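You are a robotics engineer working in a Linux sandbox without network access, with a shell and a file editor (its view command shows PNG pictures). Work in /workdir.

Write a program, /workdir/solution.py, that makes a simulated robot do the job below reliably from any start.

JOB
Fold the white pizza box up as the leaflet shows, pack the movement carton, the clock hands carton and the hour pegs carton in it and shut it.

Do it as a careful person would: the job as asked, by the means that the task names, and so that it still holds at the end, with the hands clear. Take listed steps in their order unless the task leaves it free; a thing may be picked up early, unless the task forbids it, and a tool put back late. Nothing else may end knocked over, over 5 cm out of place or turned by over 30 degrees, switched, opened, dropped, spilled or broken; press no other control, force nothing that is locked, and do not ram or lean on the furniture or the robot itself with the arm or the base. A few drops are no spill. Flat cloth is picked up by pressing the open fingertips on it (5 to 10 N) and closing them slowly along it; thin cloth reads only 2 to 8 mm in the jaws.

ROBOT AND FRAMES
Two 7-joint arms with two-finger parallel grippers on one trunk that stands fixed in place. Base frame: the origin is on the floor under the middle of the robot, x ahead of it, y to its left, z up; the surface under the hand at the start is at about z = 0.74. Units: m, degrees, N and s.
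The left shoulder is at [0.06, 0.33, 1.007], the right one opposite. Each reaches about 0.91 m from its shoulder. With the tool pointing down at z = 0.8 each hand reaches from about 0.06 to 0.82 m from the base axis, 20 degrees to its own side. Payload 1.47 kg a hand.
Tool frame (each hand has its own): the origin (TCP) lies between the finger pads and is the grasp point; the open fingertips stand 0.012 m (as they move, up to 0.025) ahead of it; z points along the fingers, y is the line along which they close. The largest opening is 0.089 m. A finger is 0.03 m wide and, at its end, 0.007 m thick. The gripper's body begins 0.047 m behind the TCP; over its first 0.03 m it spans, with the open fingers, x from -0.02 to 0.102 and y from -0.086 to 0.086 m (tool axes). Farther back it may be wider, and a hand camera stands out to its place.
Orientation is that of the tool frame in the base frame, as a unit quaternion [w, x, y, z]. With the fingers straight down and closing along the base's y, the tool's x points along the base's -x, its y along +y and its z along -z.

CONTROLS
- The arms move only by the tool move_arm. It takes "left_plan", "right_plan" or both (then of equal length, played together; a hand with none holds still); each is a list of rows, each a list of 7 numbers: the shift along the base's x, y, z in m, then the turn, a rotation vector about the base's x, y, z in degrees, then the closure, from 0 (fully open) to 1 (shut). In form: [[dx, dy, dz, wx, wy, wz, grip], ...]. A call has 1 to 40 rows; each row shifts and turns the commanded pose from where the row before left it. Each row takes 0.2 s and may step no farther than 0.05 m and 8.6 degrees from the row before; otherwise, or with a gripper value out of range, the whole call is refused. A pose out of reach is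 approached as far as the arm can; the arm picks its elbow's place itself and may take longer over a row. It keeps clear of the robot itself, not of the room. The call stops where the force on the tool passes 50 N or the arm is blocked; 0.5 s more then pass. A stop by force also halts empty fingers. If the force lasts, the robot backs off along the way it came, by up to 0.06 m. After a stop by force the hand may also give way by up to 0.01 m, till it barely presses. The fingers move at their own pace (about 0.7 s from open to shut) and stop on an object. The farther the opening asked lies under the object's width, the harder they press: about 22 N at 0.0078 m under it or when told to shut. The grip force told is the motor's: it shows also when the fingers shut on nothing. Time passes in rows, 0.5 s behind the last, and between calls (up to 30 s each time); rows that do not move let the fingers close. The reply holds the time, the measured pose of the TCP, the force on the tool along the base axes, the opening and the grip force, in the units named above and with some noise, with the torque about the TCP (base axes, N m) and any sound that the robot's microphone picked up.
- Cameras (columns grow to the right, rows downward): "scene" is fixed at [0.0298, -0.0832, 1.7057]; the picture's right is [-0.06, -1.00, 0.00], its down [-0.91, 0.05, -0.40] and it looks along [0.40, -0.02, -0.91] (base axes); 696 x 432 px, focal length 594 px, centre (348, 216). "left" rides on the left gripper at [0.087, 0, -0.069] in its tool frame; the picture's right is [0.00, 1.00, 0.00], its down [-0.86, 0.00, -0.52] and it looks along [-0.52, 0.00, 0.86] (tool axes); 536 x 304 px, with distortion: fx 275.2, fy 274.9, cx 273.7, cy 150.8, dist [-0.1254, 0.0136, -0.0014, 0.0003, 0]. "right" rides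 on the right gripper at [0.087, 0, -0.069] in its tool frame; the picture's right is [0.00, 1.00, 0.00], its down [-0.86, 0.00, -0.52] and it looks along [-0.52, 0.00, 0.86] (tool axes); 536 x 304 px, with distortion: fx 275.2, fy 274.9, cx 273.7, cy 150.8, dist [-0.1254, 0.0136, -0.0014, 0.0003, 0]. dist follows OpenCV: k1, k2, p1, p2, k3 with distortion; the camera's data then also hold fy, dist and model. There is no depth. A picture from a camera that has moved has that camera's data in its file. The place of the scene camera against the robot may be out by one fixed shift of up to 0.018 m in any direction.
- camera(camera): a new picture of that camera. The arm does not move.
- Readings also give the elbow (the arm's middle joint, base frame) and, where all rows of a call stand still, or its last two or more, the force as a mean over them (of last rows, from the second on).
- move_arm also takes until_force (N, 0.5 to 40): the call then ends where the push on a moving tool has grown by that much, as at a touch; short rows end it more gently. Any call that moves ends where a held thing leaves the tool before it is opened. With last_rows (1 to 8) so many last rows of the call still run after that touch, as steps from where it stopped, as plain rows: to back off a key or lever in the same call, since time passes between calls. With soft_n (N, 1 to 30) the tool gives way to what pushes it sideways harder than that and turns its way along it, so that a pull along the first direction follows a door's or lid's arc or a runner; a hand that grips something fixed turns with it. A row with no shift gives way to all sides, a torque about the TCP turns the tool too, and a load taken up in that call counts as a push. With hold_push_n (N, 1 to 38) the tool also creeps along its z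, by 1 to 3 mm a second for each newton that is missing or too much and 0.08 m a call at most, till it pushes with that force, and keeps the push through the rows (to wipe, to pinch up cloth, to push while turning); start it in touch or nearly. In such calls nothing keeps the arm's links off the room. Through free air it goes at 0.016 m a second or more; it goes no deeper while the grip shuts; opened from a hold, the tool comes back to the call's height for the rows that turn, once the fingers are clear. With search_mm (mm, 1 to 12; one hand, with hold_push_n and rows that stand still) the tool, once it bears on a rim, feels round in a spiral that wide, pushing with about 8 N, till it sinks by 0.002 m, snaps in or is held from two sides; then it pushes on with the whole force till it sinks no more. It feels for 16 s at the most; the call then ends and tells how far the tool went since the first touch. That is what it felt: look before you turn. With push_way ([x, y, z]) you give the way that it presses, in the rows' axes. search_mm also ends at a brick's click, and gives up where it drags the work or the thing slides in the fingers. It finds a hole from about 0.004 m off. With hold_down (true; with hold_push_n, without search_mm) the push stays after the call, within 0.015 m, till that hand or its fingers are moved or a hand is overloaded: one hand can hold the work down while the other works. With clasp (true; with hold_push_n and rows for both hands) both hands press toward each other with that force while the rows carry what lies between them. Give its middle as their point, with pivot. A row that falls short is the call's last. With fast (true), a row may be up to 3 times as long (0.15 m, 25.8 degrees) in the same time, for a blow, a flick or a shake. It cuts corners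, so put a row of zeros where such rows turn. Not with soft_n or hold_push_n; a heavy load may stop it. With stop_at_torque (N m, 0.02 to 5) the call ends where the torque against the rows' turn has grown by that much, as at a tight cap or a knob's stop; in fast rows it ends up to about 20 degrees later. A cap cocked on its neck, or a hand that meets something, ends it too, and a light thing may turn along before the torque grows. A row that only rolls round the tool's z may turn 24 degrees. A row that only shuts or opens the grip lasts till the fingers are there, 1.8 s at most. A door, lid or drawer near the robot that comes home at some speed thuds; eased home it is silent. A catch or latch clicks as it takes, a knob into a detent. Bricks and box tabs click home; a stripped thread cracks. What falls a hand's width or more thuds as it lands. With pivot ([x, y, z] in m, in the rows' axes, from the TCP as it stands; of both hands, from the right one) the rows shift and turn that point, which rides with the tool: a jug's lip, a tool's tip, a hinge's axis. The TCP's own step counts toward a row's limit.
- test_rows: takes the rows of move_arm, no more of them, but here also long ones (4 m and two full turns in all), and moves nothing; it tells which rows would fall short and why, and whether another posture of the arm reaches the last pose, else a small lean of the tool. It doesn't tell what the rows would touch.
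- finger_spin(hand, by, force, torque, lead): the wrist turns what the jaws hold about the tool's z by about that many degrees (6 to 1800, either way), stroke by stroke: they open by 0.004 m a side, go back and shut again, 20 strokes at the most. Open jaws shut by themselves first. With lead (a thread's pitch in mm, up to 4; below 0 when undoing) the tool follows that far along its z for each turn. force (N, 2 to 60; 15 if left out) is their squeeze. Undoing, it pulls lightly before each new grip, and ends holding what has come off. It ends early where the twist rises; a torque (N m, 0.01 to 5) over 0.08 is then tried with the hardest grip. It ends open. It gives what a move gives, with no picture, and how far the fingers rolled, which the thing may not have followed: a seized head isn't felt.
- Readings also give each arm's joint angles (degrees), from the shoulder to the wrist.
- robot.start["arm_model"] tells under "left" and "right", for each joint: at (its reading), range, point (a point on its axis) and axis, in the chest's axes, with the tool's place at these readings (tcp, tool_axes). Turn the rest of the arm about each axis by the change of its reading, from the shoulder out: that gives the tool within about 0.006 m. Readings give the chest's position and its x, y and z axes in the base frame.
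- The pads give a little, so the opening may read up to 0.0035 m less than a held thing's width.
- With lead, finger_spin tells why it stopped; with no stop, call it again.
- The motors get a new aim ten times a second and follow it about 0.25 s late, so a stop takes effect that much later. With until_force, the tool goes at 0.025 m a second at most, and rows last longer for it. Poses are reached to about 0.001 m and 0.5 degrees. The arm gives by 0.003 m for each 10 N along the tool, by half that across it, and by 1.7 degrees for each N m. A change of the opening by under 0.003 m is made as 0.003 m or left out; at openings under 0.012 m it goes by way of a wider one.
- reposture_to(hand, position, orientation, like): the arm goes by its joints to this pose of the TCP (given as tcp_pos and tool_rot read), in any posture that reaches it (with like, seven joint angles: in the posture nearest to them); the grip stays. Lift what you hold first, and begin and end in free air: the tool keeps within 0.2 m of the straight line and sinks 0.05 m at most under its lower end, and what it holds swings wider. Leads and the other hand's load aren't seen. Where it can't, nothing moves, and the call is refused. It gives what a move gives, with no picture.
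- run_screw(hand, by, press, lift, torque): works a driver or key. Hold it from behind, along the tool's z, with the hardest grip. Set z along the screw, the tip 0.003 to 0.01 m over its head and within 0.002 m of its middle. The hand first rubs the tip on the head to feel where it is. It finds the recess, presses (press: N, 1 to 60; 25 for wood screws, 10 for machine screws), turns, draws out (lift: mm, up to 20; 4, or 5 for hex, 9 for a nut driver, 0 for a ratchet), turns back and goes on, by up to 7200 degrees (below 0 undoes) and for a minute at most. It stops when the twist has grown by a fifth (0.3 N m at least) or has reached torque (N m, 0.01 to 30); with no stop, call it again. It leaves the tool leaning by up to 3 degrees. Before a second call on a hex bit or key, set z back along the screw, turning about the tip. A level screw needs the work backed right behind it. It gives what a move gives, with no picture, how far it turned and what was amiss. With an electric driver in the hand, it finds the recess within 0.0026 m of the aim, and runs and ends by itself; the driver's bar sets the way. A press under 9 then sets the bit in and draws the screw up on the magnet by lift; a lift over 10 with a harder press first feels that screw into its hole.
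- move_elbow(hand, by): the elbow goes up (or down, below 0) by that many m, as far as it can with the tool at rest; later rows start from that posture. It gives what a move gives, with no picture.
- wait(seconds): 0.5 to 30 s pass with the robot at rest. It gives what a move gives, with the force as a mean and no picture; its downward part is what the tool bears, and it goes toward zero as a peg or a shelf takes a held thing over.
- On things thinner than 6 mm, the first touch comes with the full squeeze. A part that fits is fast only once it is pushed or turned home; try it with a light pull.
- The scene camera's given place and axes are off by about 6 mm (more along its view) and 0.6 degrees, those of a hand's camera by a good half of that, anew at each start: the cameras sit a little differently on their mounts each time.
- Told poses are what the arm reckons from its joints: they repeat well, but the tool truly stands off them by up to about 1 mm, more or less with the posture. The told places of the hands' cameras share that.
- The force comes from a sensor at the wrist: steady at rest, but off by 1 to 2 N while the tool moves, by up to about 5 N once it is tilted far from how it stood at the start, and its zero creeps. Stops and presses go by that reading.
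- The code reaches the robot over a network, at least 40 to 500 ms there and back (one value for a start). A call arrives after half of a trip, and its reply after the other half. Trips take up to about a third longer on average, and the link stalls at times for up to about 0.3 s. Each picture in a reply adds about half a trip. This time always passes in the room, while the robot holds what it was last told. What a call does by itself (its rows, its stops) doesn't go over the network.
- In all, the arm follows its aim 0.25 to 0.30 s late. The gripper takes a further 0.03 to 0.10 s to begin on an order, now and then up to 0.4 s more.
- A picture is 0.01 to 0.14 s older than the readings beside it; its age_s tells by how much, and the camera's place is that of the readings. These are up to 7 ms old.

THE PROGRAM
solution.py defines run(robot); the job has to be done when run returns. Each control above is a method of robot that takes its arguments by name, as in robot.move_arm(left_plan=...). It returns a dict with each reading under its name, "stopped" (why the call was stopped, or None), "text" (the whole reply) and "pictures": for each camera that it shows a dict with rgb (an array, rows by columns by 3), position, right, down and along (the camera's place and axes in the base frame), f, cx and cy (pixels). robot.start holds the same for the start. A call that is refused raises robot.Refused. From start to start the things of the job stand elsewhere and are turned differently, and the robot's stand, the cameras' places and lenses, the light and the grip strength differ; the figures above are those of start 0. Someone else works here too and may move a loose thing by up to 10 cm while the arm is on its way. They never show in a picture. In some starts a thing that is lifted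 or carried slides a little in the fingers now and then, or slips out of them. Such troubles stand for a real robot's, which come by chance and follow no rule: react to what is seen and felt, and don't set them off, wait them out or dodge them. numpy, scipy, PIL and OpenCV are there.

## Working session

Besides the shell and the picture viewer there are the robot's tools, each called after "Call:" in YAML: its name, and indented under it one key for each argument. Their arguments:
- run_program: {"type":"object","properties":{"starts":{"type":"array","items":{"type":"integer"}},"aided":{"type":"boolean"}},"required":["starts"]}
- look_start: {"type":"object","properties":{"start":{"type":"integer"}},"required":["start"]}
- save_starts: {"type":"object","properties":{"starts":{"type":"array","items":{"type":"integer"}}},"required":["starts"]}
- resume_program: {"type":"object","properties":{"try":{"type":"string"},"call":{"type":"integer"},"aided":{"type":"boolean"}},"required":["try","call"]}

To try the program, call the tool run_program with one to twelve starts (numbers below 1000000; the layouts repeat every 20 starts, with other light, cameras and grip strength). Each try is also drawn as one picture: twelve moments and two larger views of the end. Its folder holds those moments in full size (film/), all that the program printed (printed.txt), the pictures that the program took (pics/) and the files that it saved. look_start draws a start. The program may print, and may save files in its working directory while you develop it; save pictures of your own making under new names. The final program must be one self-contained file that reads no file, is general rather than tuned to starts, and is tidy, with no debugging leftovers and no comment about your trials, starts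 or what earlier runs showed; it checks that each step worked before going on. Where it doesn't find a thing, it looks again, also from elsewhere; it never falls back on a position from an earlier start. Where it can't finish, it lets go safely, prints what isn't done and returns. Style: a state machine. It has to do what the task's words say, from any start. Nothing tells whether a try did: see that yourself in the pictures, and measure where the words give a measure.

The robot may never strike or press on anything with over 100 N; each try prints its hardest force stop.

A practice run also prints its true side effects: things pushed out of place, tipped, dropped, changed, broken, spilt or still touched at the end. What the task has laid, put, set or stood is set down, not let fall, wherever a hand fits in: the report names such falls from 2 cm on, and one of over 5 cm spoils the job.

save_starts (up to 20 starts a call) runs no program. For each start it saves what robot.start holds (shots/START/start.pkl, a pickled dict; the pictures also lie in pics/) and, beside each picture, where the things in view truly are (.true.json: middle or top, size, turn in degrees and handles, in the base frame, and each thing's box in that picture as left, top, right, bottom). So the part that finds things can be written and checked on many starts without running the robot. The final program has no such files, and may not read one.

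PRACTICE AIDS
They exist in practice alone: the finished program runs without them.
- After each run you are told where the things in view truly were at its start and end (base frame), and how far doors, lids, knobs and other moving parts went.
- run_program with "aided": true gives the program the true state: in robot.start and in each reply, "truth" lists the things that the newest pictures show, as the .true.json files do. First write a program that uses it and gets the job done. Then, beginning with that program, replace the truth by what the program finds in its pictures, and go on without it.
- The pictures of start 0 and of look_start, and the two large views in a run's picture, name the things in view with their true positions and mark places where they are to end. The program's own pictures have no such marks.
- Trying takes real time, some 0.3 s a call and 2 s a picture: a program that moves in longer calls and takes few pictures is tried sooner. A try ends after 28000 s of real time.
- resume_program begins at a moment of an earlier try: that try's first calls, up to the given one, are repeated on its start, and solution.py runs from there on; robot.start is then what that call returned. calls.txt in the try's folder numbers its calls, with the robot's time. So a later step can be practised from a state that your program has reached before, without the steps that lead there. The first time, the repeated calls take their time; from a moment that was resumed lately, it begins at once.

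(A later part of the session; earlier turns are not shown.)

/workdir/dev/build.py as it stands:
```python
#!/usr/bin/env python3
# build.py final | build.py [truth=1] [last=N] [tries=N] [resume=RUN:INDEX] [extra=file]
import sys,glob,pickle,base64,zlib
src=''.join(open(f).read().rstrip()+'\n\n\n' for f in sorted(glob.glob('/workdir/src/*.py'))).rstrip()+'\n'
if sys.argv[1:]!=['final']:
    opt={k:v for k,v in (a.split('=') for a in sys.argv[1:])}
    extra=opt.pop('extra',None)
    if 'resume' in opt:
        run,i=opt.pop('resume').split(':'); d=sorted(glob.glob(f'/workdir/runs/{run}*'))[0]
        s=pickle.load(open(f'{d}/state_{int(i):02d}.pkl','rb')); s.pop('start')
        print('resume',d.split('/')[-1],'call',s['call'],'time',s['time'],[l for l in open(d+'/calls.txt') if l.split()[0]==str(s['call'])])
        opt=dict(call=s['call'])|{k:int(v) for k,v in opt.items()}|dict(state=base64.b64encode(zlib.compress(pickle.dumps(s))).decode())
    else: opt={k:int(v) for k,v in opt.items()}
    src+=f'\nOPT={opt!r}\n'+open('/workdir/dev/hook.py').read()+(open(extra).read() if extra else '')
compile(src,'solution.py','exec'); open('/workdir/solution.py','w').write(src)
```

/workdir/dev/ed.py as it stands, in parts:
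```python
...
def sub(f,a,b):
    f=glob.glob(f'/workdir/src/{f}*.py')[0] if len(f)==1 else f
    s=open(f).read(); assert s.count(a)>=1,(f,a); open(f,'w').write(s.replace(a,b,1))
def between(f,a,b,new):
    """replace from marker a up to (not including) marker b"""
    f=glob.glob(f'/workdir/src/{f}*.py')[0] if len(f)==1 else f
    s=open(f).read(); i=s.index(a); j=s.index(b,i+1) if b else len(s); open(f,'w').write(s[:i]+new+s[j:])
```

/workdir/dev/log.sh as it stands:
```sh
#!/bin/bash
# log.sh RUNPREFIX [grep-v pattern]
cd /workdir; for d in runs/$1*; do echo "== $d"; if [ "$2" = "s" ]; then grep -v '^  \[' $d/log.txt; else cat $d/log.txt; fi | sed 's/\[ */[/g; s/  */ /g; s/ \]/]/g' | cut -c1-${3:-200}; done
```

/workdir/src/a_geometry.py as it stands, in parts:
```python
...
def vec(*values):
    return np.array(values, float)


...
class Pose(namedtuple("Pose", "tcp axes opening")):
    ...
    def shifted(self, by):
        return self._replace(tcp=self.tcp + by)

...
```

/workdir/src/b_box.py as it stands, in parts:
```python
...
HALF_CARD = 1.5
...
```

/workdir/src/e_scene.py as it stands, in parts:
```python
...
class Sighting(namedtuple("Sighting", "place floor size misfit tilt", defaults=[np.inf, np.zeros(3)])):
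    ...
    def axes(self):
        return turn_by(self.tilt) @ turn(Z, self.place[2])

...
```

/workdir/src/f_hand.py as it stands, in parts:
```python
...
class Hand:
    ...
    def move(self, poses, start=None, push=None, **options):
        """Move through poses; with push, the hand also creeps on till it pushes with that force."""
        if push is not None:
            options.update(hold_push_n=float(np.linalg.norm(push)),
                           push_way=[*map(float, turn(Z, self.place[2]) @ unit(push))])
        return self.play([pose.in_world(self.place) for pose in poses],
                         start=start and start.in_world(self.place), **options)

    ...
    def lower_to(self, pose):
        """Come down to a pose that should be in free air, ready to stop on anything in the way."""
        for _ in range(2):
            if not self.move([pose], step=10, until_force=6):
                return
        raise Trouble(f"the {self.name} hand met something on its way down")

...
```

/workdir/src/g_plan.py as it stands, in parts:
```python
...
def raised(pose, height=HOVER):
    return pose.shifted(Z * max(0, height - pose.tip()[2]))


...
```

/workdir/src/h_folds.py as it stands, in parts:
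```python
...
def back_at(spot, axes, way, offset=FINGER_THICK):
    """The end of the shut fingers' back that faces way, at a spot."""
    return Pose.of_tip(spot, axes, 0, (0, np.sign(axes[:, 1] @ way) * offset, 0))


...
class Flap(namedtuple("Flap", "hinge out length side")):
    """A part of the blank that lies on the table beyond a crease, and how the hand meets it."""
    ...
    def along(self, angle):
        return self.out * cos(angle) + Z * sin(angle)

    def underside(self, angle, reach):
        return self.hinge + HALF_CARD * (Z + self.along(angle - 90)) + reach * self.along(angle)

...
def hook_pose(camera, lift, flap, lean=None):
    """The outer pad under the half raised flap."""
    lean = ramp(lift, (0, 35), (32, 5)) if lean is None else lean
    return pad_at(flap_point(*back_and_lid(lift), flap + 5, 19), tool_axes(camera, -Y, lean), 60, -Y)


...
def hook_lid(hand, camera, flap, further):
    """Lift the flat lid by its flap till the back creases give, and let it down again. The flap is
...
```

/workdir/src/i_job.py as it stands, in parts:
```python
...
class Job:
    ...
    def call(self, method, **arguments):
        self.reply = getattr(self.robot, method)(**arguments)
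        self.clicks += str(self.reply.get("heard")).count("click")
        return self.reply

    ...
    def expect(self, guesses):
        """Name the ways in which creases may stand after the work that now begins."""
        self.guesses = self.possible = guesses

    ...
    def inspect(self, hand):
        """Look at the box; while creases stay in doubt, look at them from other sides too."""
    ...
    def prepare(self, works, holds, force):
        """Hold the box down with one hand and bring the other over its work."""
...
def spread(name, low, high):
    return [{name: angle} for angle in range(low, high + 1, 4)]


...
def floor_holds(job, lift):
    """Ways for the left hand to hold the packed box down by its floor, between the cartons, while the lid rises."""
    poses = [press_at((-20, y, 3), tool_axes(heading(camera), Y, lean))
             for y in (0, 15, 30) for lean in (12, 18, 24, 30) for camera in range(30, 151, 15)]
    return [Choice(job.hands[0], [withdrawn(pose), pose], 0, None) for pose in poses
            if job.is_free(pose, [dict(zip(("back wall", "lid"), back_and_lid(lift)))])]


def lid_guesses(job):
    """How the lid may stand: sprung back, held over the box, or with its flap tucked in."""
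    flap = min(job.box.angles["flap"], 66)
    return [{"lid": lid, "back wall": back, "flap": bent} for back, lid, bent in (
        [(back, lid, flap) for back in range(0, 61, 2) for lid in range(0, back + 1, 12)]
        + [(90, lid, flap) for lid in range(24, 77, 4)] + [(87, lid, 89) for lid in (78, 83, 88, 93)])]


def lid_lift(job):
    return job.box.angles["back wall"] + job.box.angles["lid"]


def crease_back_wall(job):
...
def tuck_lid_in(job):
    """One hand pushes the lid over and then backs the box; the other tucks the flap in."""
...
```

```bash
cd /workdir; ls runs/101_start89 runs/101_start89/film runs/101_start89/pics | head -80; sed -n 325,372p src/i_job.py
```

```text
runs/101_start89:
calls.txt
film
film.png
log.txt
look_0472.pkl
look_0479.pkl
look_0488.pkl
look_0492.pkl
look_0499.pkl
look_0508.pkl
look_0512.pkl
look_0519.pkl
look_0528.pkl
look_0532.pkl
look_0539.pkl
look_0548.pkl
pics
printed.txt
solution.py

runs/101_start89/film:
00_0s.png
01_43s.png
02_89s.png
03_136s.png
04_194s.png
05_285s.png
06_356s.png
07_495s.png
08_680s.png
09_842s.png
10_991s.png
11_1150s.png

runs/101_start89/pics:
521_right.json
521_right.png
524_left.json
524_left.png
525_right.json
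525_right.png
533_right.json
533_right.png
542_right.json
542_right.png
545_left.json
545_left.png
546_right.json
546_right.png
553_right.json
553_right.png
563_right.json
563_right.png
566_left.json
566_left.png
567_right.json
567_right.png
574_right.json
574_right.png
584_right.json
584_right.png
587_left.json
587_left.png
588_right.json
588_right.png
595_right.json
595_right.png
604_right.json
604_right.png
        check()
    if 25 <= wall() < 75:
        job.expect(strip_guesses())
        curl_strip(hand, strip)
        roll_strip(hand, strip)
        check()
    if wall() < 75:
        return False
    job.expect(strip_guesses())
    thickness, height = lock_strip(hand, strip, (0,) if job.tries == 1 else (0, 45, -45))
    check()
    return thickness < 13 and height < 52.5 and wall() > 85 and (job.clicks >= 2 or job.tries > 2)


FINGER_PROFILE = ((0, 4), (7, 10), (13, 10), (16, 42))  # mm out from the pad, mm back from the tip
Pick = namedtuple("Pick", "carton hand place width spare pose")


def grip_pose(place, height, opening, lean=0):
    along = heading(place[2])
    return Pose.of_tip((*place[:2], height), tool_axes(along, along, -lean), min(opening, FULL_OPENING))


def grips(seen, quarter, spare):
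    """Poses astride a carton, each with a cost. The hand leans with one that lies askew as far as
    it can, and may take it off its middle."""
    width, across = seen.size[1 - quarter % 2], seen.axes @ heading(90 * quarter + 90)
    yaw = heading_of(across) - 90
    if not seen.askew:
        return [(grip_pose((*seen.place[:2], yaw), seen.floor + 5, width + spare), 0)]
    tilt = heading_of((seen.axes[2, 2], -seen.axes[:, 2] @ heading(yaw)))
    opening, along = np.ptp(seen.corners @ heading(yaw + 90)) + spare, heading(yaw) * cos(tilt) + Z * sin(tilt)
    poses = []
    for lean, off in itertools.product({np.clip(tilt, -8, most) for most in (35, 22, 8)}, (0, -10, 10)):
        x, y, height = seen.middle + off * along
        pose = grip_pose((x, y, yaw), height, opening, lean)
        poses.append((pose.shifted(4 * pose.axes[:, 2]), abs(tilt - lean) / 2 + abs(off) + 90 * abs(across[2])))
    return poses


def finger_room(job, carton, pose):
    """How far the fingers at a pose in world axes keep from the walls and from the other cartons."""
    points = np.array([pose.tip((x, side * (pose.opening / 2 + out), -back))
                       for out, back in FINGER_PROFILE for x in (-15, -5, 5, 15) for side in (1, -1)])
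    gaps, low = [job.box.distance(points).min() - HALF_CARD], points[:-8]
    for other in CARTONS:
        if other is not carton and other.name in job.cartons:
            place, _, size, *_ = job.cartons[other.name]
```

```bash
cd /workdir; for r in runs/095_*; do echo $r; grep -A14 "STATE 14" $r/log.txt | grep -E "LOOK|hook_lid r" | head -5 | cut -c1-170; done 2>/dev/null | head -70
```

```text
runs/095_start55
 LOOK 536 seen 0.88 moved [ 0.8  0.9 -0. ] err 0.6 0.3 0.19 wt 76/90 iw 103/89
 LOOK 543 seen 0.93 moved [ 1.   0.1 -0.1] err 1.6 0.5 0.12 wt 76/90 iw 103/89
  [544] 1202 hook_lid r[   0.4 -319.4  103.1] F[ 0.1 -1.7  0.7] w60
  [546] 1208 hook_lid r[  -0.1 -300.4   32.3] F[ 0.6 -2.7  0. ] w60
  [547] 1213 hook_lid r[  0.2 -17.3 230.6] F[ 0.  -0.9  2. ] w60
runs/095_start58
 LOOK 442 seen 0.94 moved [0.7 1.  0. ] err 1.1 0.3 0.01 wt 75/90 iw 103/89
 LOOK 449 seen 0.94 moved [ 0.6 -0.4 -0. ] err 1.2 0.4 0.09 wt 74/90 iw 103/89
  [450] 852 hook_lid r[   0.3 -317.   103.2] F[ 0.1  0.2 -0.4] w60
  [452] 857 hook_lid r[   0.2 -300.    33. ] F[ 0.4 -0.6 -0.3] w60
  [453] 862 hook_lid r[ -0.8 -15.7 228.8] F[-0.8  0.1  1.6] w60
runs/095_start59
 LOOK 450 seen 0.88 moved [ 0.2 -1.   0.1] err 0.4 1.2 -0.03 wt 75/90 iw 103/89
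 LOOK 457 seen 0.89 moved [-0.3 -0.3  0.1] err 0.1 1.5 0.01 wt 75/90 iw 103/89
  [458] 942 hook_lid r[   0.3 -316.9  103.6] F[0.2 0.6 0.4] w60
  [460] 948 hook_lid r[  -0.7 -299.6   34.2] F[-0.2 -1.4 -0.2] w60
  [461] 953 hook_lid r[  1.  -15.8 227.5] F[-0.9  0.   1.5] w60
runs/095_start70
 LOOK 527 seen 0.76 moved [ 0.4 -1.8 -0.1] err -0.6 0.6 0.05 wt 76/92 iw 103/87
 LOOK 534 seen 0.78 moved [-2.9 -1.3 -0.2] err -0.4 0.4 -0.03 wt 76/92 iw 103/87
 LOOK 539 seen 0.89 moved [0.2 0.8 0.1] err -0.2 1.1 0.02 wt 76/92 iw 103/87
runs/095_start79
runs/095_start80
runs/095_start82
 LOOK 447 seen 0.83 moved [ 0.2  1.8 -0. ] err -0.1 1.1 0.07 
 LOOK 454 seen 0.80 moved [ 0.5 -0.2  0.1] err -0.3 1.5 0.13 
  [455] 1024 hook_lid r[   0.2 -317.4  102.2] F[-0.2 -0.4  0.4] w60
  [457] 1030 hook_lid r[   0.6 -299.4   32.8] F[-0.6 -1.7  0.5] w60
  [458] 1035 hook_lid r[ -0.6 -18.1 228.8] F[-0.2 -0.6  1.7] w60
runs/095_start89
 LOOK 472 seen 0.83 moved [ 0.7 -0.5  0.1] err 1.0 -0.4 -0.24 wt 76/90 iw 103/89
 LOOK 479 seen 0.73 moved [ 0.3 -0.2  0.1] err 0.6 -0.2 -0.06 wt 76/90 iw 103/89
  [480] 993 hook_lid r[  -0.1 -313.1  105.3] F[-0.8  0.2 -1.1] w60
  [482] 998 hook_lid r[  -0.2 -295.8   34.8] F[-0.6 -0.3 -0.7] w60
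  [483] 1003 hook_lid r[  0.1 -15.9 224.1] F[-0.4  0.5 -0.7] w60
runs/095_start91
 LOOK 431 seen 0.93 moved [0.7 0.6 0. ] err 0.2 0.9 -0.01 wt 76/91 iw 103/88
 LOOK 438 seen 0.95 moved [ 0.  -0.2  0. ] err 0.1 1.4 0.04 wt 75/91 iw 103/88
  [439] 851 hook_lid r[  -0.5 -319.5  102.7] F[-0.2 -2.6 -1.4] w60
  [441] 856 hook_lid r[  -0.1 -301.    33.1] F[ 0.2 -3.9 -1.4] w60
  [442] 861 hook_lid r[  0.  -18.1 228.6] F[-0.3 -1.1  1.8] w60
runs/095_start93
 LOOK 441 seen 0.74 moved [ 0.5 -1.2 -0.2] err 1.0 1.1 0.01 wt 77/93 iw 103/86
 LOOK 448 seen 0.73 moved [ 0.6 -0.3  0. ] err 1.4 1.4 -0.03 wt 77/93 iw 103/86
  [449] 935 hook_lid r[  -0.5 -317.2  102.9] F[-0.1 -0.1  0.7] w60
  [451] 941 hook_lid r[   0.7 -300.3   33. ] F[-0.3 -2.2  1.1] w60
  [452] 946 hook_lid r[ -0.4 -17.4 230.2] F[-0.7 -0.4  2.3] w60
```

```bash
cd /workdir/dev; python3 - <<'E'
from ed import *
between('h_folds','def hook_lid(','    hand.job.call("wait", seconds=3)\n    hand.move([hook_pose(camera, lift, flap, 5)','''def hook_lid(hand, camera, flap):
    """Lift the flat lid by its flap till the back creases give, and let it down again."""
    under = hook_pose(camera, 0, flap)
    hand.move([under.shifted(vec(0, -18, 70))])
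    hand.lower_to(under.shifted(-18 * Y))
    hand.move([under], step=6)
    hand.move([hook_pose(camera, lift, flap + min(lift, 10)) for lift in np.linspace(0, 100, 22)[1:]])
''')
E
tail -22 ../src/h_folds.py; cat ed.py; cat ../src/a_geometry.py | sed -n 20,124p
```

```text
    spans = spot - np.array([lid_point(90, lid, reach) for reach in np.linspace(60, 170, 221)])
    span = spans[abs(np.linalg.norm(spans, axis=1) - opening).argmin()]
    lean = min(-12, math.degrees(math.atan2(span[2], span[1])))
    return pad_at(spot, tool_axes(camera, -Y, lean), opening, Y)


def catch_pose(camera, flap):
    return pad_at(flap_point(90, 68, flap, 24), tool_axes(camera, -Y, -15), 50, Y)


def hook_lid(hand, camera, flap, further):
    """Lift the flat lid by its flap till the back creases give, and let it down again. The flap is
    first bent further, for its spring to keep it from sliding off the pad."""
    under = hook_pose(camera, 0, flap)
    hand.move([under.shifted(vec(0, -18, 70))])
    hand.lower_to(under.shifted(-18 * Y))
    hand.move([under, hook_pose(camera, 0, flap + further)], step=6)
    hand.move([hook_pose(camera, lift, flap + further) for lift in np.linspace(0, 100, 22)[1:]])
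    hand.job.call("wait", seconds=3)
    hand.move([hook_pose(camera, lift, flap, 5) for lift in np.linspace(100, 40, 8)[1:]])
    hand.shift(60 * Z)
    hand.shift(-130 * Y)
import glob
def sub(f,a,b):
    f=glob.glob(f'/workdir/src/{f}*.py')[0] if len(f)==1 else f
    s=open(f).read(); assert s.count(a)>=1,(f,a); open(f,'w').write(s.replace(a,b,1))
def between(f,a,b,new):
    """replace from marker a up to (not including) marker b"""
    f=glob.glob(f'/workdir/src/{f}*.py')[0] if len(f)==1 else f
    s=open(f).read(); i=s.index(a); j=s.index(b,i+1) if b else len(s); open(f,'w').write(s[:i]+new+s[j:])
FULL_OPENING = 88.8


class Trouble(Exception):
    """A step did not go as meant; the hands back off and look again."""


# ---------------------------------------------------------------- geometry

def vec(*values):
    return np.array(values, float)


def unit(a):
    return a / (np.linalg.norm(a, axis=-1, keepdims=True) + 1e-12)


def dot(a, b):
    return np.sum(a * b, axis=-1)


def cos(angle):
    return math.cos(math.radians(angle))


def sin(angle):
    return math.sin(math.radians(angle))


def wrap(angle, period=360):
    return (angle + period / 2) % period - period / 2


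def heading(angle):
    return vec(cos(angle), sin(angle), 0)


def heading_of(way):
    return math.degrees(math.atan2(way[1], way[0]))


def ramp(x, xs, ys):
    return float(np.interp(x, xs, ys))


def turn(axis, angle):
    """Rotation matrix about a unit axis."""
    k = np.array([[0, -axis[2], axis[1]], [axis[2], 0, -axis[0]], [-axis[1], axis[0], 0]])
    return np.eye(3) + sin(angle) * k + (1 - cos(angle)) * k @ k


def turn_by(rotation_vector):
    return turn(unit(rotation_vector), np.linalg.norm(rotation_vector))


def turn_of(matrix):
    return Rotation.from_matrix(matrix).as_rotvec(degrees=True)


def to_world(place, points):
    return points @ turn(Z, place[2]).T + vec(place[0], place[1], 0)


def to_local(place, points):
    return (points - vec(place[0], place[1], 0)) @ turn(Z, place[2])


def finger_reach(opening):
    """How far the fingertips stand ahead of the TCP: the fingers swing on 55 mm links."""
    return np.sqrt(55 ** 2 - (opening / 2 - 9) ** 2) - 29.9


def tool_axes(camera, toward=X, lean=0):
    """Fingers down with the camera on the given side, then the wrist leant toward a side."""
    upright = np.column_stack([camera, np.cross(-Z, camera), -Z])
    return turn(np.cross(Z, toward), lean) @ upright


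class Pose(namedtuple("Pose", "tcp axes opening")):
    """Where a hand is aimed, and how wide its fingers are asked to be."""

    @classmethod
    def of_tip(cls, at, axes, opening, point=(0, 0, 0)):
        """The pose that puts a point of the fingertips' plane (tool axes) at a spot."""
        return cls(vec(*at) - axes @ (vec(*point) + Z * finger_reach(opening)), axes, opening)

    def tip(self, point=(0, 0, 0)):
        return self.tcp + self.axes @ (vec(*point) + Z * finger_reach(self.opening))

    def shifted(self, by):
        return self._replace(tcp=self.tcp + by)

    def opened(self, opening):
        return self._replace(opening=opening)

    def turned(self, rotation, point):
        return Pose.of_tip(self.tip(point), rotation @ self.axes, self.opening, point)

    def in_world(self, place):
        return Pose(to_world(place, self.tcp), turn(Z, place[2]) @ self.axes, self.opening)

    def in_local(self, place):
        return Pose(to_local(place, self.tcp), turn(Z, -place[2]) @ self.axes, self.opening)

Traceback (most recent call last):
  File "<stdin>", line 2, in <module>
  File "/workdir/dev/ed.py", line 8, in between
    s=open(f).read(); i=s.index(a); j=s.index(b,i+1) if b else len(s); open(f,'w').write(s[:i]+new+s[j:])
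      ~~~~^^^
FileNotFoundError: [Errno 2] No such file or directory: 'h_folds'
```

```bash
cd /workdir/dev; python3 - <<'E'
from ed import *
between('h','def hook_lid(','    hand.job.call("wait", seconds=3)\n    hand.move([hook_pose(camera, lift, flap, 5)','''def ease_flap(hand, camera, angle):
    """Push the lid's flap back down to an angle, from its inner side."""
    flap = Flap(-314 * Y, -Y, 40, camera[0])
    path = [back_at(flap.underside(between, 28) + 2 * HALF_CARD * flap.along(between + 90), flap.axes(0), flap.out)
            for between in np.linspace(115, angle, 12)]
    hand.move([raised(path[0], 75)])
    hand.lower_to(path[0])
    hand.move(path[1:])
    hand.job.call("wait", seconds=3)
    hand.move([raised(path[5])])


def hook_lid(hand, camera, flap):
    """Lift the flat lid by its flap till the back creases give, and let it down again."""
    under = hook_pose(camera, 0, flap)
    hand.move([under.shifted(vec(0, -18, 70))])
    hand.lower_to(under.shifted(-18 * Y))
    hand.move([under], step=6)
    hand.move([hook_pose(camera, lift, flap + min(lift, 10)) for lift in np.linspace(0, 100, 22)[1:]])
''')
between('i','def crease_back_wall(','def tuck_lid_in(','''def crease_back_wall(job):
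    """Raise the lid once by its flap, which must not stand so steep that it slides off the finger."""
    works = job.works((X, -X), lambda camera: [hook_pose(camera, lift, job.box.angles["flap"])
                                               for lift in (0, 35, 70, 100)])
    hand, camera = job.prepare(works, floor_holds(job, 100), 18)
    if lid_lift(job) < 15 and job.box.angles["flap"] > 65 - 2 * job.tries:
        job.expect(spread("flap", 20, 100))
        ease_flap(hand, camera, 15)
        job.inspect(hand)
    if lid_lift(job) < 15:
        job.expect(lid_guesses(job))
        hook_lid(hand, camera, job.box.angles["flap"])
        job.inspect(hand)
    return lid_lift(job) > 15


''')
E
cd ..; python3 dev/build.py resume=095_start89:14 tries=3; grep -h "flap [0-9]*/" runs/09[0-5]*/log.txt | grep -v " bw " | grep -o "flap [0-9]*/[0-9]*" | sort | uniq -c | sort -k3 | awk '{printf "%s:%s ",$3,$1}'
```

```text
resume 095_start89 call 468 time 971.9 ['468 972.2 s camera\n']
12/14:1 17/14:1 29/26:1 52/52:1 54/53:1 54/54:1 54/55:1 55/55:1 55/56:1 57/57:1 69/69:1 
```

Call:
resume_program:
  try: "095_start89"
  call: 468
  aided: true

```text
start 89: the program ran to its end; ended at 1136 s after 69 calls; force stops 0; side effects: none; picture: runs/102_start89/film.png
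truly, at the start (base frame, m): white pizza box middle [0.546, -0.247, 0.741], turned 152.0 degrees; movement carton middle [0.65, 0.045, 0.763], turned 78.0 degrees; white pizza box inside top [0.545, -0.249, 0.743], turned 152.0 degrees; clock hands carton middle [0.567, 0.063, 0.76], turned 78.0 degrees; hour pegs carton middle [0.494, 0.078, 0.761], turned 78.0 degrees; white pizza box right back ear middle [0.384, -0.292, 0.741], turned to 0.0 degrees (shut 90.0, open 0.0); white pizza box right side middle [0.439, -0.19, 0.741], turned to 0.0 degrees (shut 90.0, open 0.0); white pizza box back wall middle [0.491, -0.35, 0.741], turned to -0.0 degrees (shut 90.0, open 0.0); order goods board middle [0.572, 0.062, 0.746], turned 78.0 degrees; white pizza box right lid wing middle [0.339, -0.398, 0.741], turned to 0.0 degrees (shut 90.0, open 0.0); white pizza box right front ear middle [0.495, -0.087, 0.741], turned to -0.0 degrees (shut 90.0, open 0.0); white pizza box lid middle [0.438, -0.447, 0.741], turned to -0.0 degrees (shut 90.0, open 0.0); white pizza box front wall middle [0.601, -0.145, 0.741], turned to -0.0 degrees (shut 90.0, open 0.0); green cloth middle [0.632, 0.33, 0.757], its own corners [[0.591, 0.444, 0.741], [0.62, 0.353, 0.74], [0.748, 0.233, 0.741], [0.567, 0.293, 0.741]], 25% lying open; white pizza box wall top middle [0.614, -0.121, 0.741], turned to -0.0 degrees (shut 90.0, open 0.0); white pizza box left back ear middle [0.597, -0.407, 0.741], turned to 0.0 degrees (shut 90.0, open 0.0)
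truly, at the end (base frame, m): white pizza box middle [0.473, -0.164, 0.741], turned -173.0 degrees; white pizza box inside top [0.473, -0.165, 0.743], turned -173.0 degrees; white pizza box back wall middle [0.484, -0.256, 0.766], turned to 87.5 degrees (shut 90.0, open 0.0); white pizza box right lid wing middle [0.384, -0.178, 0.771], turned to 95.4 degrees (shut 90.0, open 0.0); white pizza box right side middle [0.377, -0.175, 0.766], turned to 89.4 degrees (shut 90.0, open 0.0); white pizza box left back ear middle [0.552, -0.243, 0.766], turned to 89.4 degrees (shut 90.0, open 0.0); white pizza box lid middle [0.474, -0.171, 0.79], turned to 92.8 degrees (shut 90.0, open 0.0); green cloth middle [0.632, 0.33, 0.757], its own corners [[0.591, 0.444, 0.741], [0.62, 0.353, 0.74], [0.748, 0.233, 0.741], [0.567, 0.293, 0.741]], 25% lying open
truly, parts that move: white pizza box right back ear turns from 90 (shut) to 0 (open) degrees: 0 at the start, 0 to 90 on the way, 89.4 at the end; white pizza box right side turns from 90 (shut) to 0 (open) degrees: 0 at the start, 0 to 89.4 on the way, 89.4 at the end; white pizza box back wall turns from 90 (shut) to 0 (open) degrees: -0 at the start, -0 to 90.5 on the way, 87.5 at the end; white pizza box right lid wing turns from 90 (shut) to 0 (open) degrees: 0 at the start, 0 to 96.1 on the way, 95.4 at the end; white pizza box right front ear turns from 90 (shut) to 0 (open) degrees: -0 at the start, -0 to 89.6 on the way, 89.6 at the end; white pizza box lid turns from 90 (shut) to 0 (open) degrees: -0 at the start, -0.4 to 92.8 on the way, 92.8 at the end; white pizza box front wall turns from 90 (shut) to 0 (open) degrees: -0 at the start, -0 to 89.4 on the way, 89.4 at the end; white pizza box wall top turns from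 90 (shut) to 0 (open) degrees: -0 at the start, -0 to 89.9 on the way, 89.9 at the end
The box is folded, packed and shut.
```

```bash
cd /workdir; dev/log.sh 102 x 170 | sed -n 1,32p
```

```text
== runs/102_start89
STATE 14 crease the back wall try 1 call 468 t 0 17:40:17
 PLAN margin 24 box [479.3 -172. 7.1] work right cam0 lean5@-90 [0. -16. 227.] hold left cam73 lean30@90 [-20. 15. 11.] 0.0s
 LOOK 472 seen 0.82 moved [0.9 -0.6 0.1] err 1.2 -0.4 -0.26 wt 76/90 iw 103/89
 [473] 982 come_down_on l[-20.1 48. 64.5] F[-0. 2.2 0.4] w0
 [474] 986 lower_to l[-19.8 19.9 17.9] F[0. 1.9 0.1] w0
 [475] 988 touch_down l[-20. 17.7 10.6] F[-0.3 1.9 1.3] w0 STOP touch
 [476] 989 press l[-19.9 17.7 10.3] F[-0.4 0.9 4.9] w0
 [477] 991 press l[-19.9 17.7 10.1] F[-0.2 1.2 15.9] w0
 [478] 992 press l[-19.8 17.6 10.1] F[-0.4 2.7 19.1] w0 mean 18
 LOOK 479 seen 0.74 moved [0.2 -0.1 0.] err 0.9 -0.2 -0.14 wt 76/90 iw 103/89
 [480] 995 ease_flap r[-0.2 -293.8 75.1] F[-0.5 0.9 -0.7] w0
 [481] 997 lower_to r[0.1 -294.2 25.6] F[-0.5 0.4 -0.7] w0
 [482] 1000 ease_flap r[0.3 -333.8 11.2] F[-1. 0.5 1.6] w0
 [483] 1004 ease_flap l[-19.9 17.7 10.1] F[-0.2 3. 19.1] w0 r[0.3 -333.7 11.] F[0.2 0.1 1.7] w0
 [484] 1006 ease_flap r[0.6 -316.2 125.6] F[-0.5 0.3 -0.6] w0
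 LOOK 485 seen 0.88 lead 23 moved [-0.6 -0.8 0.] err 0.3 -1.0 -0.13 wt 76/90 iw 103/89 flap 39/39
 [486] 1009 hook_lid r[0.1 -321.4 99.5] F[-0.8 0.4 -0.6] w60
 [487] 1013 lower_to r[-0.5 -321.2 28.8] F[-0.3 0.1 -0.4] w60
 [488] 1014 hook_lid r[0.6 -303.6 30.3] F[-0.5 -0. -0.8] w60
 [489] 1020 hook_lid r[-0.4 -18.3 233.3] F[-1.1 0.1 0.9] w60
 [490] 1023 hook_lid l[-19.2 18.4 10.1] F[-0.1 2.8 19.3] w0
 [491] 1026 hook_lid r[0.1 -240.8 156.3] F[-0.2 -0.8 0.4] w60
 [492] 1028 hook_lid r[-0.2 -241.6 214.9] F[-0.5 0.2 -0.5] w60
 [493] 1031 hook_lid r[0.3 -370.6 216.3] F[-0.3 0.2 -0.5] w60
 LOOK 494 seen 0.92 lead 57 moved [-0.1 0.1 0.] err 0.3 -1.0 -0.04 wt 76/90 iw 103/89 bw 28/33 lid 7/-0 flap 52/54
 [495] 1036 lift_off l[-19.6 82.6 124.8] F[-0.2 2. 0.3] w0
 DONE 495
STATE 15 shut the lid try 1 call 495 t 1036 17:41:53
 PLAN margin 24 box [479.7 -173.4 7.3] work right cam-90 lean12@-90 [0. -109. 4.] hold left cam73 lean30@90 [-20. 15. 11.] 0.0s
 LOOK 498 seen 0.87 moved [0.5 -0.1 -0.] err 0.8 -1.1 -0.06 wt 76/90 iw 103/89 bw 28/33 lid 6/-0
 [499] 1042 come_down_on l[-20.3 47.2 64.9] F[-0.1 2.2 0.5] w0
```

```bash
cd /workdir/dev; python3 - <<'E'
from ed import *
sub('i','ease_flap(hand, camera, 15)','ease_flap(hand, camera, 23)')
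E
cd ..; rm -rf keep/src_102; cp -r src keep/src_102; python3 dev/build.py tries=6; cat dev/log.sh
```

```text
#!/bin/bash
# log.sh RUNPREFIX [grep-v pattern]
cd /workdir; for d in runs/$1*; do echo "== $d"; if [ "$2" = "s" ]; then grep -v '^  \[' $d/log.txt; else cat $d/log.txt; fi | sed 's/\[ */[/g; s/  */ /g; s/ \]/]/g' | cut -c1-${3:-200}; done
```

Call:
run_program:
  starts: [79,80,89,141,143,144,145,146,147,148,152,154]
  aided: true

```text
start 79: the program ran to its end; ended at 1272 s after 600 calls; force stops 0; side effects: none; picture: runs/103_start79/film.png
truly, at the start (base frame, m): white pizza box middle [0.515, -0.295, 0.741], turned -167.0 degrees; movement carton middle [0.62, 0.063, 0.763], turned 107.0 degrees; white pizza box inside top [0.515, -0.297, 0.743], turned -167.0 degrees; clock hands carton middle [0.538, 0.039, 0.76], turned 107.0 degrees; hour pegs carton middle [0.466, 0.017, 0.761], turned 107.0 degrees; white pizza box right back ear middle [0.422, -0.435, 0.741], turned to 0.0 degrees (shut 90.0, open 0.0); white pizza box back wall middle [0.54, -0.409, 0.741], turned to -0.0 degrees (shut 90.0, open 0.0); white pizza box right side middle [0.396, -0.322, 0.741], turned to 0.0 degrees (shut 90.0, open 0.0); white pizza box right lid wing middle [0.457, -0.544, 0.741], turned to 0.0 degrees (shut 90.0, open 0.0); order goods board middle [0.543, 0.04, 0.746], turned 107.0 degrees; white pizza box lid middle [0.564, -0.517, 0.741], turned to 0.0 degrees (shut 90.0, open 0.0); white pizza box left back ear middle [0.658, -0.382, 0.741], turned to 0.0 degrees (shut 90.0, open 0.0); white pizza box right front ear middle [0.371, -0.207, 0.741], turned to -0.0 degrees (shut 90.0, open 0.0); white pizza box inner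 wall middle [0.477, -0.128, 0.741], turned to 0.0 degrees (shut 90.0, open 0.0); white pizza box front wall middle [0.489, -0.182, 0.741], turned to -0.0 degrees (shut 90.0, open 0.0); white pizza box left side middle [0.633, -0.269, 0.741], turned to 0.0 degrees (shut 90.0, open 0.0)
truly, at the end (base frame, m): white pizza box middle [0.427, -0.194, 0.741], turned -172.0 degrees; white pizza box inside top [0.427, -0.195, 0.743], turned -172.0 degrees; white pizza box back wall middle [0.439, -0.286, 0.766], turned to 87.5 degrees (shut 90.0, open 0.0); white pizza box right lid wing middle [0.338, -0.209, 0.771], turned to 97.7 degrees (shut 90.0, open 0.0); white pizza box left back ear middle [0.507, -0.272, 0.766], turned to 89.4 degrees (shut 90.0, open 0.0); white pizza box right side middle [0.331, -0.206, 0.766], turned to 90.1 degrees (shut 90.0, open 0.0); white pizza box lid middle [0.428, -0.201, 0.79], turned to 92.6 degrees (shut 90.0, open 0.0); green cloth middle [0.582, 0.329, 0.757], its own corners [[0.541, 0.444, 0.741], [0.57, 0.353, 0.74], [0.698, 0.233, 0.741], [0.517, 0.293, 0.741]], 25% lying open; white pizza box left lid wing middle [0.516, -0.186, 0.771], turned to 97.5 degrees (shut 90.0, open 0.0); white pizza box left side middle [0.523, -0.181, 0.766], turned to 89.3 degrees (shut 90.0, open 0.0); white pizza box wall top middle [0.415, -0.106, 0.79], turned to 90.8 degrees (shut 90.0, open 0.0); white pizza box lid flap middle [0.416, -0.114, 0.77], turned to 87.0 degrees (shut 90.0, open 0.0)
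truly, parts that move: white pizza box right back ear turns from 90 (shut) to 0 (open) degrees: 0 at the start, -32.8 to 154.8 on the way, 89.4 at the end; white pizza box back wall turns from 90 (shut) to 0 (open) degrees: -0 at the start, -0 to 90.5 on the way, 87.5 at the end; white pizza box right side turns from 90 (shut) to 0 (open) degrees: 0 at the start, 0 to 147.7 on the way, 90.1 at the end; white pizza box right lid wing turns from 90 (shut) to 0 (open) degrees: 0 at the start, 0 to 167.3 on the way, 97.7 at the end; white pizza box lid turns from 90 (shut) to 0 (open) degrees: 0 at the start, -0.2 to 92.6 on the way, 92.6 at the end; white pizza box left back ear turns from 90 (shut) to 0 (open) degrees: 0 at the start, -27.8 to 152.5 on the way, 89.4 at the end; white pizza box right front ear turns from 90 (shut) to 0 (open) degrees: -0 at the start, -32.9 to 149.4 on the way, 89.6 at the end; white pizza box inner wall turns from 90 (shut) to 0 (open) degrees: 0 at the start, 0 to 110 on the way, 88.3 at the end
pack the first carton: the movement carton is not in view
The box is folded, packed and shut.

start 80: the program ran to its end; ended at 1150 s after 573 calls; force stops 0; side effects: none; picture: runs/103_start80/film.png
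truly, at the start (base frame, m): white pizza box middle [0.423, -0.136, 0.741], turned -174.0 degrees; movement carton middle [0.559, 0.179, 0.763], turned 100.0 degrees; white pizza box inside top [0.423, -0.138, 0.743], turned -174.0 degrees; clock hands carton middle [0.475, 0.163, 0.76], turned 100.0 degrees; hour pegs carton middle [0.401, 0.15, 0.761], turned 100.0 degrees; white pizza box back wall middle [0.436, -0.252, 0.741], turned to -0.0 degrees (shut 90.0, open 0.0); white pizza box left side middle [0.543, -0.123, 0.741], turned to 0.0 degrees (shut 90.0, open 0.0); box folding leaflet middle [0.672, -0.198, 0.873], turned -84.0 degrees; white pizza box front wall middle [0.41, -0.021, 0.741], turned to -0.0 degrees (shut 90.0, open 0.0); white pizza box right side middle [0.303, -0.15, 0.741], turned to 0.0 degrees (shut 90.0, open 0.0); white pizza box left back ear middle [0.556, -0.238, 0.741], turned to 0.0 degrees (shut 90.0, open 0.0); white pizza box wall top middle [0.407, 0.007, 0.741], turned to -0.0 degrees (shut 90.0, open 0.0); white pizza box right back ear middle [0.316, -0.265, 0.741], turned to 0.0 degrees (shut 90.0, open 0.0); white pizza box left front ear middle [0.53, -0.006, 0.741], turned to -0.0 degrees (shut 90.0, open 0.0); white pizza box inner wall middle [0.404, 0.034, 0.741], turned to 0.0 degrees (shut 90.0, open 0.0); white pizza box right front ear middle [0.29, -0.033, 0.741], turned to -0.0 degrees (shut 90.0, open 0.0)
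truly, at the end (base frame, m): white pizza box middle [0.352, -0.23, 0.741], turned -180.0 degrees; white pizza box back wall middle [0.352, -0.323, 0.766], turned to 87.4 degrees (shut 90.0, open 0.0); green cloth middle [0.482, 0.429, 0.757], its own corners [[0.441, 0.544, 0.741], [0.47, 0.453, 0.74], [0.598, 0.333, 0.741], [0.417, 0.393, 0.741]], 25% lying open; white pizza box left back ear middle [0.422, -0.319, 0.766], turned to 89.4 degrees (shut 90.0, open 0.0); white pizza box lid middle [0.352, -0.237, 0.791], turned to 92.3 degrees (shut 90.0, open 0.0); white pizza box right side middle [0.256, -0.23, 0.766], turned to 89.7 degrees (shut 90.0, open 0.0); white pizza box left lid wing middle [0.442, -0.234, 0.772], turned to 97.0 degrees (shut 90.0, open 0.0); white pizza box left side middle [0.449, -0.23, 0.766], turned to 89.5 degrees (shut 90.0, open 0.0); white pizza box wall top middle [0.352, -0.142, 0.79], turned to 92.6 degrees (shut 90.0, open 0.0); white pizza box lid flap middle [0.352, -0.15, 0.771], turned to 87.3 degrees (shut 90.0, open 0.0); white pizza box inner wall middle [0.352, -0.145, 0.766], turned to 86.6 degrees (shut 90.0, open 0.0); white pizza box front wall middle [0.352, -0.138, 0.766], turned to 89.4 degrees (shut 90.0, open 0.0); order goods board middle [0.48, 0.164, 0.746], turned 100.0 degrees
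truly, parts that move: white pizza box back wall turns from 90 (shut) to 0 (open) degrees: -0 at the start, -0.2 to 90.5 on the way, 87.4 at the end; white pizza box left side turns from 90 (shut) to 0 (open) degrees: 0 at the start, 0 to 146.2 on the way, 89.5 at the end; white pizza box front wall turns from 90 (shut) to 0 (open) degrees: -0 at the start, -0.1 to 90.5 on the way, 89.4 at the end; white pizza box right side turns from 90 (shut) to 0 (open) degrees: 0 at the start, 0 to 149.6 on the way, 89.7 at the end; white pizza box left back ear turns from 90 (shut) to 0 (open) degrees: 0 at the start, -27.7 to 153.3 on the way, 89.4 at the end; white pizza box wall top turns from 90 (shut) to 0 (open) degrees: -0 at the start, -0 to 96.7 on the way, 92.6 at the end; white pizza box right back ear turns from 90 (shut) to 0 (open) degrees: 0 at the start, -41.1 to 152.1 on the way, 89.4 at the end; white pizza box left front ear turns from 90 (shut) to 0 (open) degrees: -0 at the start, -27.8 to 148.6 on the way, 89.6 at the end
The box is folded, packed and shut.

start 89: the program ran to its end; ended at 971 s after 481 calls; force stops 0; side effects: none; picture: runs/103_start89/film.png
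truly, at the start (base frame, m): white pizza box middle [0.546, -0.247, 0.741], turned 152.0 degrees; movement carton middle [0.65, 0.045, 0.763], turned 78.0 degrees; white pizza box inside top [0.545, -0.249, 0.743], turned 152.0 degrees; clock hands carton middle [0.567, 0.063, 0.76], turned 78.0 degrees; hour pegs carton middle [0.494, 0.078, 0.761], turned 78.0 degrees; white pizza box right back ear middle [0.384, -0.292, 0.741], turned to 0.0 degrees (shut 90.0, open 0.0); white pizza box right side middle [0.439, -0.19, 0.741], turned to 0.0 degrees (shut 90.0, open 0.0); white pizza box back wall middle [0.491, -0.35, 0.741], turned to -0.0 degrees (shut 90.0, open 0.0); order goods board middle [0.572, 0.062, 0.746], turned 78.0 degrees; white pizza box right lid wing middle [0.339, -0.398, 0.741], turned to 0.0 degrees (shut 90.0, open 0.0); white pizza box right front ear middle [0.495, -0.087, 0.741], turned to -0.0 degrees (shut 90.0, open 0.0); white pizza box lid middle [0.438, -0.447, 0.741], turned to -0.0 degrees (shut 90.0, open 0.0); white pizza box front wall middle [0.601, -0.145, 0.741], turned to -0.0 degrees (shut 90.0, open 0.0); green cloth middle [0.632, 0.33, 0.757], its own corners [[0.591, 0.444, 0.741], [0.62, 0.353, 0.74], [0.748, 0.233, 0.741], [0.567, 0.293, 0.741]], 25% lying open; white pizza box wall top middle [0.614, -0.121, 0.741], turned to -0.0 degrees (shut 90.0, open 0.0); white pizza box left back ear middle [0.597, -0.407, 0.741], turned to 0.0 degrees (shut 90.0, open 0.0)
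truly, at the end (base frame, m): white pizza box middle [0.451, -0.171, 0.742], turned -157.0 degrees; movement carton middle [0.65, 0.045, 0.763], turned 78.0 degrees; white pizza box inside top [0.451, -0.172, 0.743], turned -157.0 degrees; clock hands carton middle [0.567, 0.063, 0.76], turned 78.0 degrees; hour pegs carton middle [0.494, 0.078, 0.761], turned 78.0 degrees; white pizza box right back ear middle [0.422, -0.28, 0.766], turned to 86.5 degrees (shut 90.0, open 0.0); white pizza box left back ear middle [0.55, -0.227, 0.766], turned to 85.1 degrees (shut 90.0, open 0.0); white pizza box back wall middle [0.496, -0.278, 0.742], turned to -0.0 degrees (shut 90.0, open 0.0); white pizza box lid flap middle [0.58, -0.478, 0.746], turned to 11.8 degrees (shut 90.0, open 0.0); white pizza box right side middle [0.362, -0.208, 0.766], turned to 89.6 degrees (shut 90.0, open 0.0); white pizza box left side middle [0.54, -0.133, 0.766], turned to 89.4 degrees (shut 90.0, open 0.0); white pizza box wall top middle [0.417, -0.089, 0.79], turned to 92.1 degrees (shut 90.0, open 0.0); white pizza box lid middle [0.539, -0.38, 0.741], turned to 0.0 degrees (shut 90.0, open 0.0); white pizza box inner wall middle [0.418, -0.092, 0.766], turned to 87.1 degrees (shut 90.0, open 0.0); white pizza box left lid wing middle [0.623, -0.348, 0.76], turned to 97.0 degrees (shut 90.0, open 0.0); white pizza box right lid wing middle [0.457, -0.418, 0.76], turned to 97.4 degrees (shut 90.0, open 0.0)
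truly, parts that move: white pizza box right back ear turns from 90 (shut) to 0 (open) degrees: 0 at the start, -42.3 to 152.4 on the way, 86.5 at the end; white pizza box right side turns from 90 (shut) to 0 (open) degrees: 0 at the start, 0 to 149.7 on the way, 89.6 at the end; white pizza box back wall turns from 90 (shut) to 0 (open) degrees: -0 at the start, -0.2 to 0.1 on the way, -0 at the end; white pizza box right lid wing turns from 90 (shut) to 0 (open) degrees: 0 at the start, 0 to 165.5 on the way, 97.4 at the end; white pizza box right front ear turns from 90 (shut) to 0 (open) degrees: -0 at the start, -42.3 to 151.3 on the way, 89.6 at the end; white pizza box lid turns from 90 (shut) to 0 (open) degrees: -0 at the start, -0 to 0.1 on the way, 0 at the end; white pizza box front wall turns from 90 (shut) to 0 (open) degrees: -0 at the start, -0 to 90.5 on the way, 89.4 at the end; white pizza box wall top turns from 90 (shut) to 0 (open) degrees: -0 at the start, -0 to 96.4 on the way, 92.1 at the end
Not done: raise the lid's flap, pack the first carton, pack the second carton, pack the third carton, crease the back wall, shut the lid, take the hands away

start 141: the program ran to its end; ended at 927 s after 507 calls; force stops 0; side effects: none; picture: runs/103_start141/film.png
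truly, at the start (base frame, m): white pizza box middle [0.459, -0.158, 0.741], turned 178.0 degrees; movement carton middle [0.408, 0.162, 0.763], turned -103.0 degrees; white pizza box inside top [0.459, -0.159, 0.743], turned 178.0 degrees; clock hands carton middle [0.491, 0.143, 0.76], turned -103.0 degrees; hour pegs carton middle [0.564, 0.125, 0.761], turned -103.0 degrees; white pizza box right side middle [0.338, -0.154, 0.741], turned to 0.0 degrees (shut 90.0, open 0.0); white pizza box back wall middle [0.456, -0.274, 0.741], turned to -0.0 degrees (shut 90.0, open 0.0); white pizza box front wall middle [0.462, -0.041, 0.741], turned to -0.0 degrees (shut 90.0, open 0.0); white pizza box right back ear middle [0.335, -0.27, 0.741], turned to 0.0 degrees (shut 90.0, open 0.0); white pizza box left side middle [0.58, -0.161, 0.741], turned to 0.0 degrees (shut 90.0, open 0.0); white pizza box right front ear middle [0.342, -0.037, 0.741], turned to -0.0 degrees (shut 90.0, open 0.0); white pizza box wall top middle [0.463, -0.013, 0.741], turned to -0.0 degrees (shut 90.0, open 0.0); order goods board middle [0.486, 0.144, 0.746], turned -103.0 degrees; white pizza box left back ear middle [0.577, -0.276, 0.741], turned to 0.0 degrees (shut 90.0, open 0.0); white pizza box inner wall middle [0.464, 0.014, 0.741], turned to 0.0 degrees (shut 90.0, open 0.0); white pizza box left front ear middle [0.583, -0.043, 0.741], turned to -0.0 degrees (shut 90.0, open 0.0)
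truly, at the end (base frame, m): white pizza box middle [0.489, -0.157, 0.741], turned 163.0 degrees; green cloth middle [0.532, 0.429, 0.757], its own corners [[0.491, 0.544, 0.741], [0.52, 0.453, 0.74], [0.648, 0.333, 0.741], [0.467, 0.393, 0.741]], 25% lying open; white pizza box back wall middle [0.462, -0.245, 0.766], turned to 87.4 degrees (shut 90.0, open 0.0); white pizza box left back ear middle [0.53, -0.261, 0.766], turned to 89.4 degrees (shut 90.0, open 0.0); white pizza box lid middle [0.487, -0.163, 0.791], turned to 92.5 degrees (shut 90.0, open 0.0); white pizza box right lid wing middle [0.401, -0.134, 0.772], turned to 95.8 degrees (shut 90.0, open 0.0); white pizza box right side middle [0.396, -0.129, 0.766], turned to 89.7 degrees (shut 90.0, open 0.0)
truly, parts that move: white pizza box right side turns from 90 (shut) to 0 (open) degrees: 0 at the start, 0 to 151 on the way, 89.7 at the end; white pizza box back wall turns from 90 (shut) to 0 (open) degrees: -0 at the start, -0.1 to 90.5 on the way, 87.4 at the end; white pizza box front wall turns from 90 (shut) to 0 (open) degrees: -0 at the start, -0 to 91 on the way, 89.4 at the end; white pizza box right back ear turns from 90 (shut) to 0 (open) degrees: 0 at the start, -46 to 151.9 on the way, 89.4 at the end; white pizza box left side turns from 90 (shut) to 0 (open) degrees: 0 at the start, 0 to 148.2 on the way, 89.3 at the end; white pizza box right front ear turns from 90 (shut) to 0 (open) degrees: -0 at the start, -46 to 150.8 on the way, 89.6 at the end; white pizza box wall top turns from 90 (shut) to 0 (open) degrees: -0 at the start, -0 to 96.2 on the way, 91 at the end; white pizza box left back ear turns from 90 (shut) to 0 (open) degrees: 0 at the start, -35.2 to 154.4 on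 the way, 89.4 at the end
pack the first carton: the fingers did not get down beside the movement carton
The box is folded, packed and shut.

start 143: the program ran to its end; ended at 1236 s after 553 calls; force stops 0; side effects: none; picture: runs/103_start143/film.png
truly, at the start (base frame, m): white pizza box middle [0.421, -0.148, 0.741], turned 178.0 degrees; movement carton middle [0.546, 0.197, 0.763], turned 92.0 degrees; white pizza box inside top [0.421, -0.149, 0.743], turned 178.0 degrees; clock hands carton middle [0.461, 0.194, 0.76], turned 92.0 degrees; hour pegs carton middle [0.386, 0.191, 0.761], turned 92.0 degrees; order goods board middle [0.466, 0.194, 0.746], turned 92.0 degrees; white pizza box left side middle [0.542, -0.152, 0.741], turned to 0.0 degrees (shut 90.0, open 0.0); white pizza box front wall middle [0.425, -0.031, 0.741], turned to -0.0 degrees (shut 90.0, open 0.0); white pizza box back wall middle [0.417, -0.264, 0.741], turned to -0.0 degrees (shut 90.0, open 0.0); box folding leaflet middle [0.683, -0.167, 0.873], turned -87.0 degrees; white pizza box wall top middle [0.426, -0.004, 0.741], turned to -0.0 degrees (shut 90.0, open 0.0); white pizza box right side middle [0.3, -0.144, 0.741], turned to 0.0 degrees (shut 90.0, open 0.0); white pizza box left front ear middle [0.546, -0.034, 0.741], turned to -0.0 degrees (shut 90.0, open 0.0); white pizza box left back ear middle [0.538, -0.267, 0.741], turned to 0.0 degrees (shut 90.0, open 0.0); white pizza box inner wall middle [0.427, 0.024, 0.741], turned to 0.0 degrees (shut 90.0, open 0.0); white pizza box right front ear middle [0.304, -0.026, 0.741], turned to -0.0 degrees (shut 90.0, open 0.0)
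truly, at the end (base frame, m): white pizza box middle [0.376, -0.227, 0.741], turned 179.0 degrees; green cloth middle [0.482, 0.479, 0.757], its own corners [[0.441, 0.594, 0.741], [0.47, 0.503, 0.74], [0.598, 0.383, 0.741], [0.417, 0.443, 0.741]], 25% lying open; white pizza box back wall middle [0.374, -0.32, 0.766], turned to 87.5 degrees (shut 90.0, open 0.0); white pizza box left back ear middle [0.444, -0.317, 0.766], turned to 89.4 degrees (shut 90.0, open 0.0); white pizza box lid middle [0.376, -0.234, 0.79], turned to 92.7 degrees (shut 90.0, open 0.0); white pizza box right lid wing middle [0.285, -0.23, 0.771], turned to 95.3 degrees (shut 90.0, open 0.0); white pizza box right side middle [0.279, -0.226, 0.766], turned to 89.9 degrees (shut 90.0, open 0.0); white pizza box left lid wing middle [0.465, -0.232, 0.771], turned to 97.8 degrees (shut 90.0, open 0.0); white pizza box left side middle [0.472, -0.229, 0.766], turned to 89.5 degrees (shut 90.0, open 0.0); order goods board middle [0.466, 0.194, 0.746], turned 92.0 degrees; white pizza box wall top middle [0.377, -0.139, 0.79], turned to 92.4 degrees (shut 90.0, open 0.0); white pizza box lid flap middle [0.377, -0.147, 0.77], turned to 86.9 degrees (shut 90.0, open 0.0); white pizza box inner wall middle [0.377, -0.143, 0.766], turned to 86.8 degrees (shut 90.0, open 0.0); white pizza box front wall middle [0.377, -0.135, 0.766], turned to 89.4 degrees (shut 90.0, open 0.0)
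truly, parts that move: white pizza box left side turns from 90 (shut) to 0 (open) degrees: 0 at the start, 0 to 146.4 on the way, 89.5 at the end; white pizza box front wall turns from 90 (shut) to 0 (open) degrees: -0 at the start, -0 to 90.8 on the way, 89.4 at the end; white pizza box back wall turns from 90 (shut) to 0 (open) degrees: -0 at the start, -0.1 to 90.5 on the way, 87.5 at the end; white pizza box wall top turns from 90 (shut) to 0 (open) degrees: -0 at the start, -0 to 97.3 on the way, 92.4 at the end; white pizza box right side turns from 90 (shut) to 0 (open) degrees: 0 at the start, 0 to 146 on the way, 89.9 at the end; white pizza box left front ear turns from 90 (shut) to 0 (open) degrees: -0 at the start, -27.9 to 148.9 on the way, 89.6 at the end; white pizza box left back ear turns from 90 (shut) to 0 (open) degrees: 0 at the start, -27.9 to 150.6 on the way, 89.4 at the end; white pizza box inner wall turns from 90 (shut) to 0 (open) degrees: 0 at the start, 0 to 110.2 on the way, 86.8 at the end
pack the first carton: the fingers did not get down beside the movement carton
pack the second carton: stopped in row 25 (left hand): the held thing left the tool; the commanded pose is now the measured one
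The box is folded, packed and shut.

start 144: the program ran to its end; ended at 1044 s after 510 calls; force stops 0; side effects: none; picture: runs/103_start144/film.png
truly, at the start (base frame, m): white pizza box middle [0.416, -0.17, 0.741], turned 173.0 degrees; movement carton middle [0.553, 0.101, 0.763], turned 83.0 degrees; white pizza box inside top [0.416, -0.171, 0.743], turned 173.0 degrees; clock hands carton middle [0.469, 0.112, 0.76], turned 83.0 degrees; hour pegs carton middle [0.394, 0.121, 0.761], turned 83.0 degrees; order goods board middle [0.474, 0.111, 0.746], turned 83.0 degrees; white pizza box inner wall middle [0.438, 0.001, 0.741], turned to 0.0 degrees (shut 90.0, open 0.0); white pizza box wall top middle [0.434, -0.027, 0.741], turned to -0.0 degrees (shut 90.0, open 0.0); green cloth middle [0.482, 0.379, 0.757], its own corners [[0.441, 0.494, 0.741], [0.47, 0.403, 0.74], [0.598, 0.283, 0.741], [0.417, 0.343, 0.741]], 25% lying open; white pizza box back wall middle [0.401, -0.285, 0.741], turned to -0.0 degrees (shut 90.0, open 0.0); white pizza box front wall middle [0.431, -0.054, 0.741], turned to -0.0 degrees (shut 90.0, open 0.0); white pizza box right back ear middle [0.281, -0.269, 0.741], turned to 0.0 degrees (shut 90.0, open 0.0); white pizza box right front ear middle [0.311, -0.038, 0.741], turned to -0.0 degrees (shut 90.0, open 0.0); white pizza box right side middle [0.296, -0.154, 0.741], turned to 0.0 degrees (shut 90.0, open 0.0); white pizza box left back ear middle [0.521, -0.3, 0.741], turned to 0.0 degrees (shut 90.0, open 0.0); white pizza box lid middle [0.387, -0.395, 0.741], turned to 0.0 degrees (shut 90.0, open 0.0)
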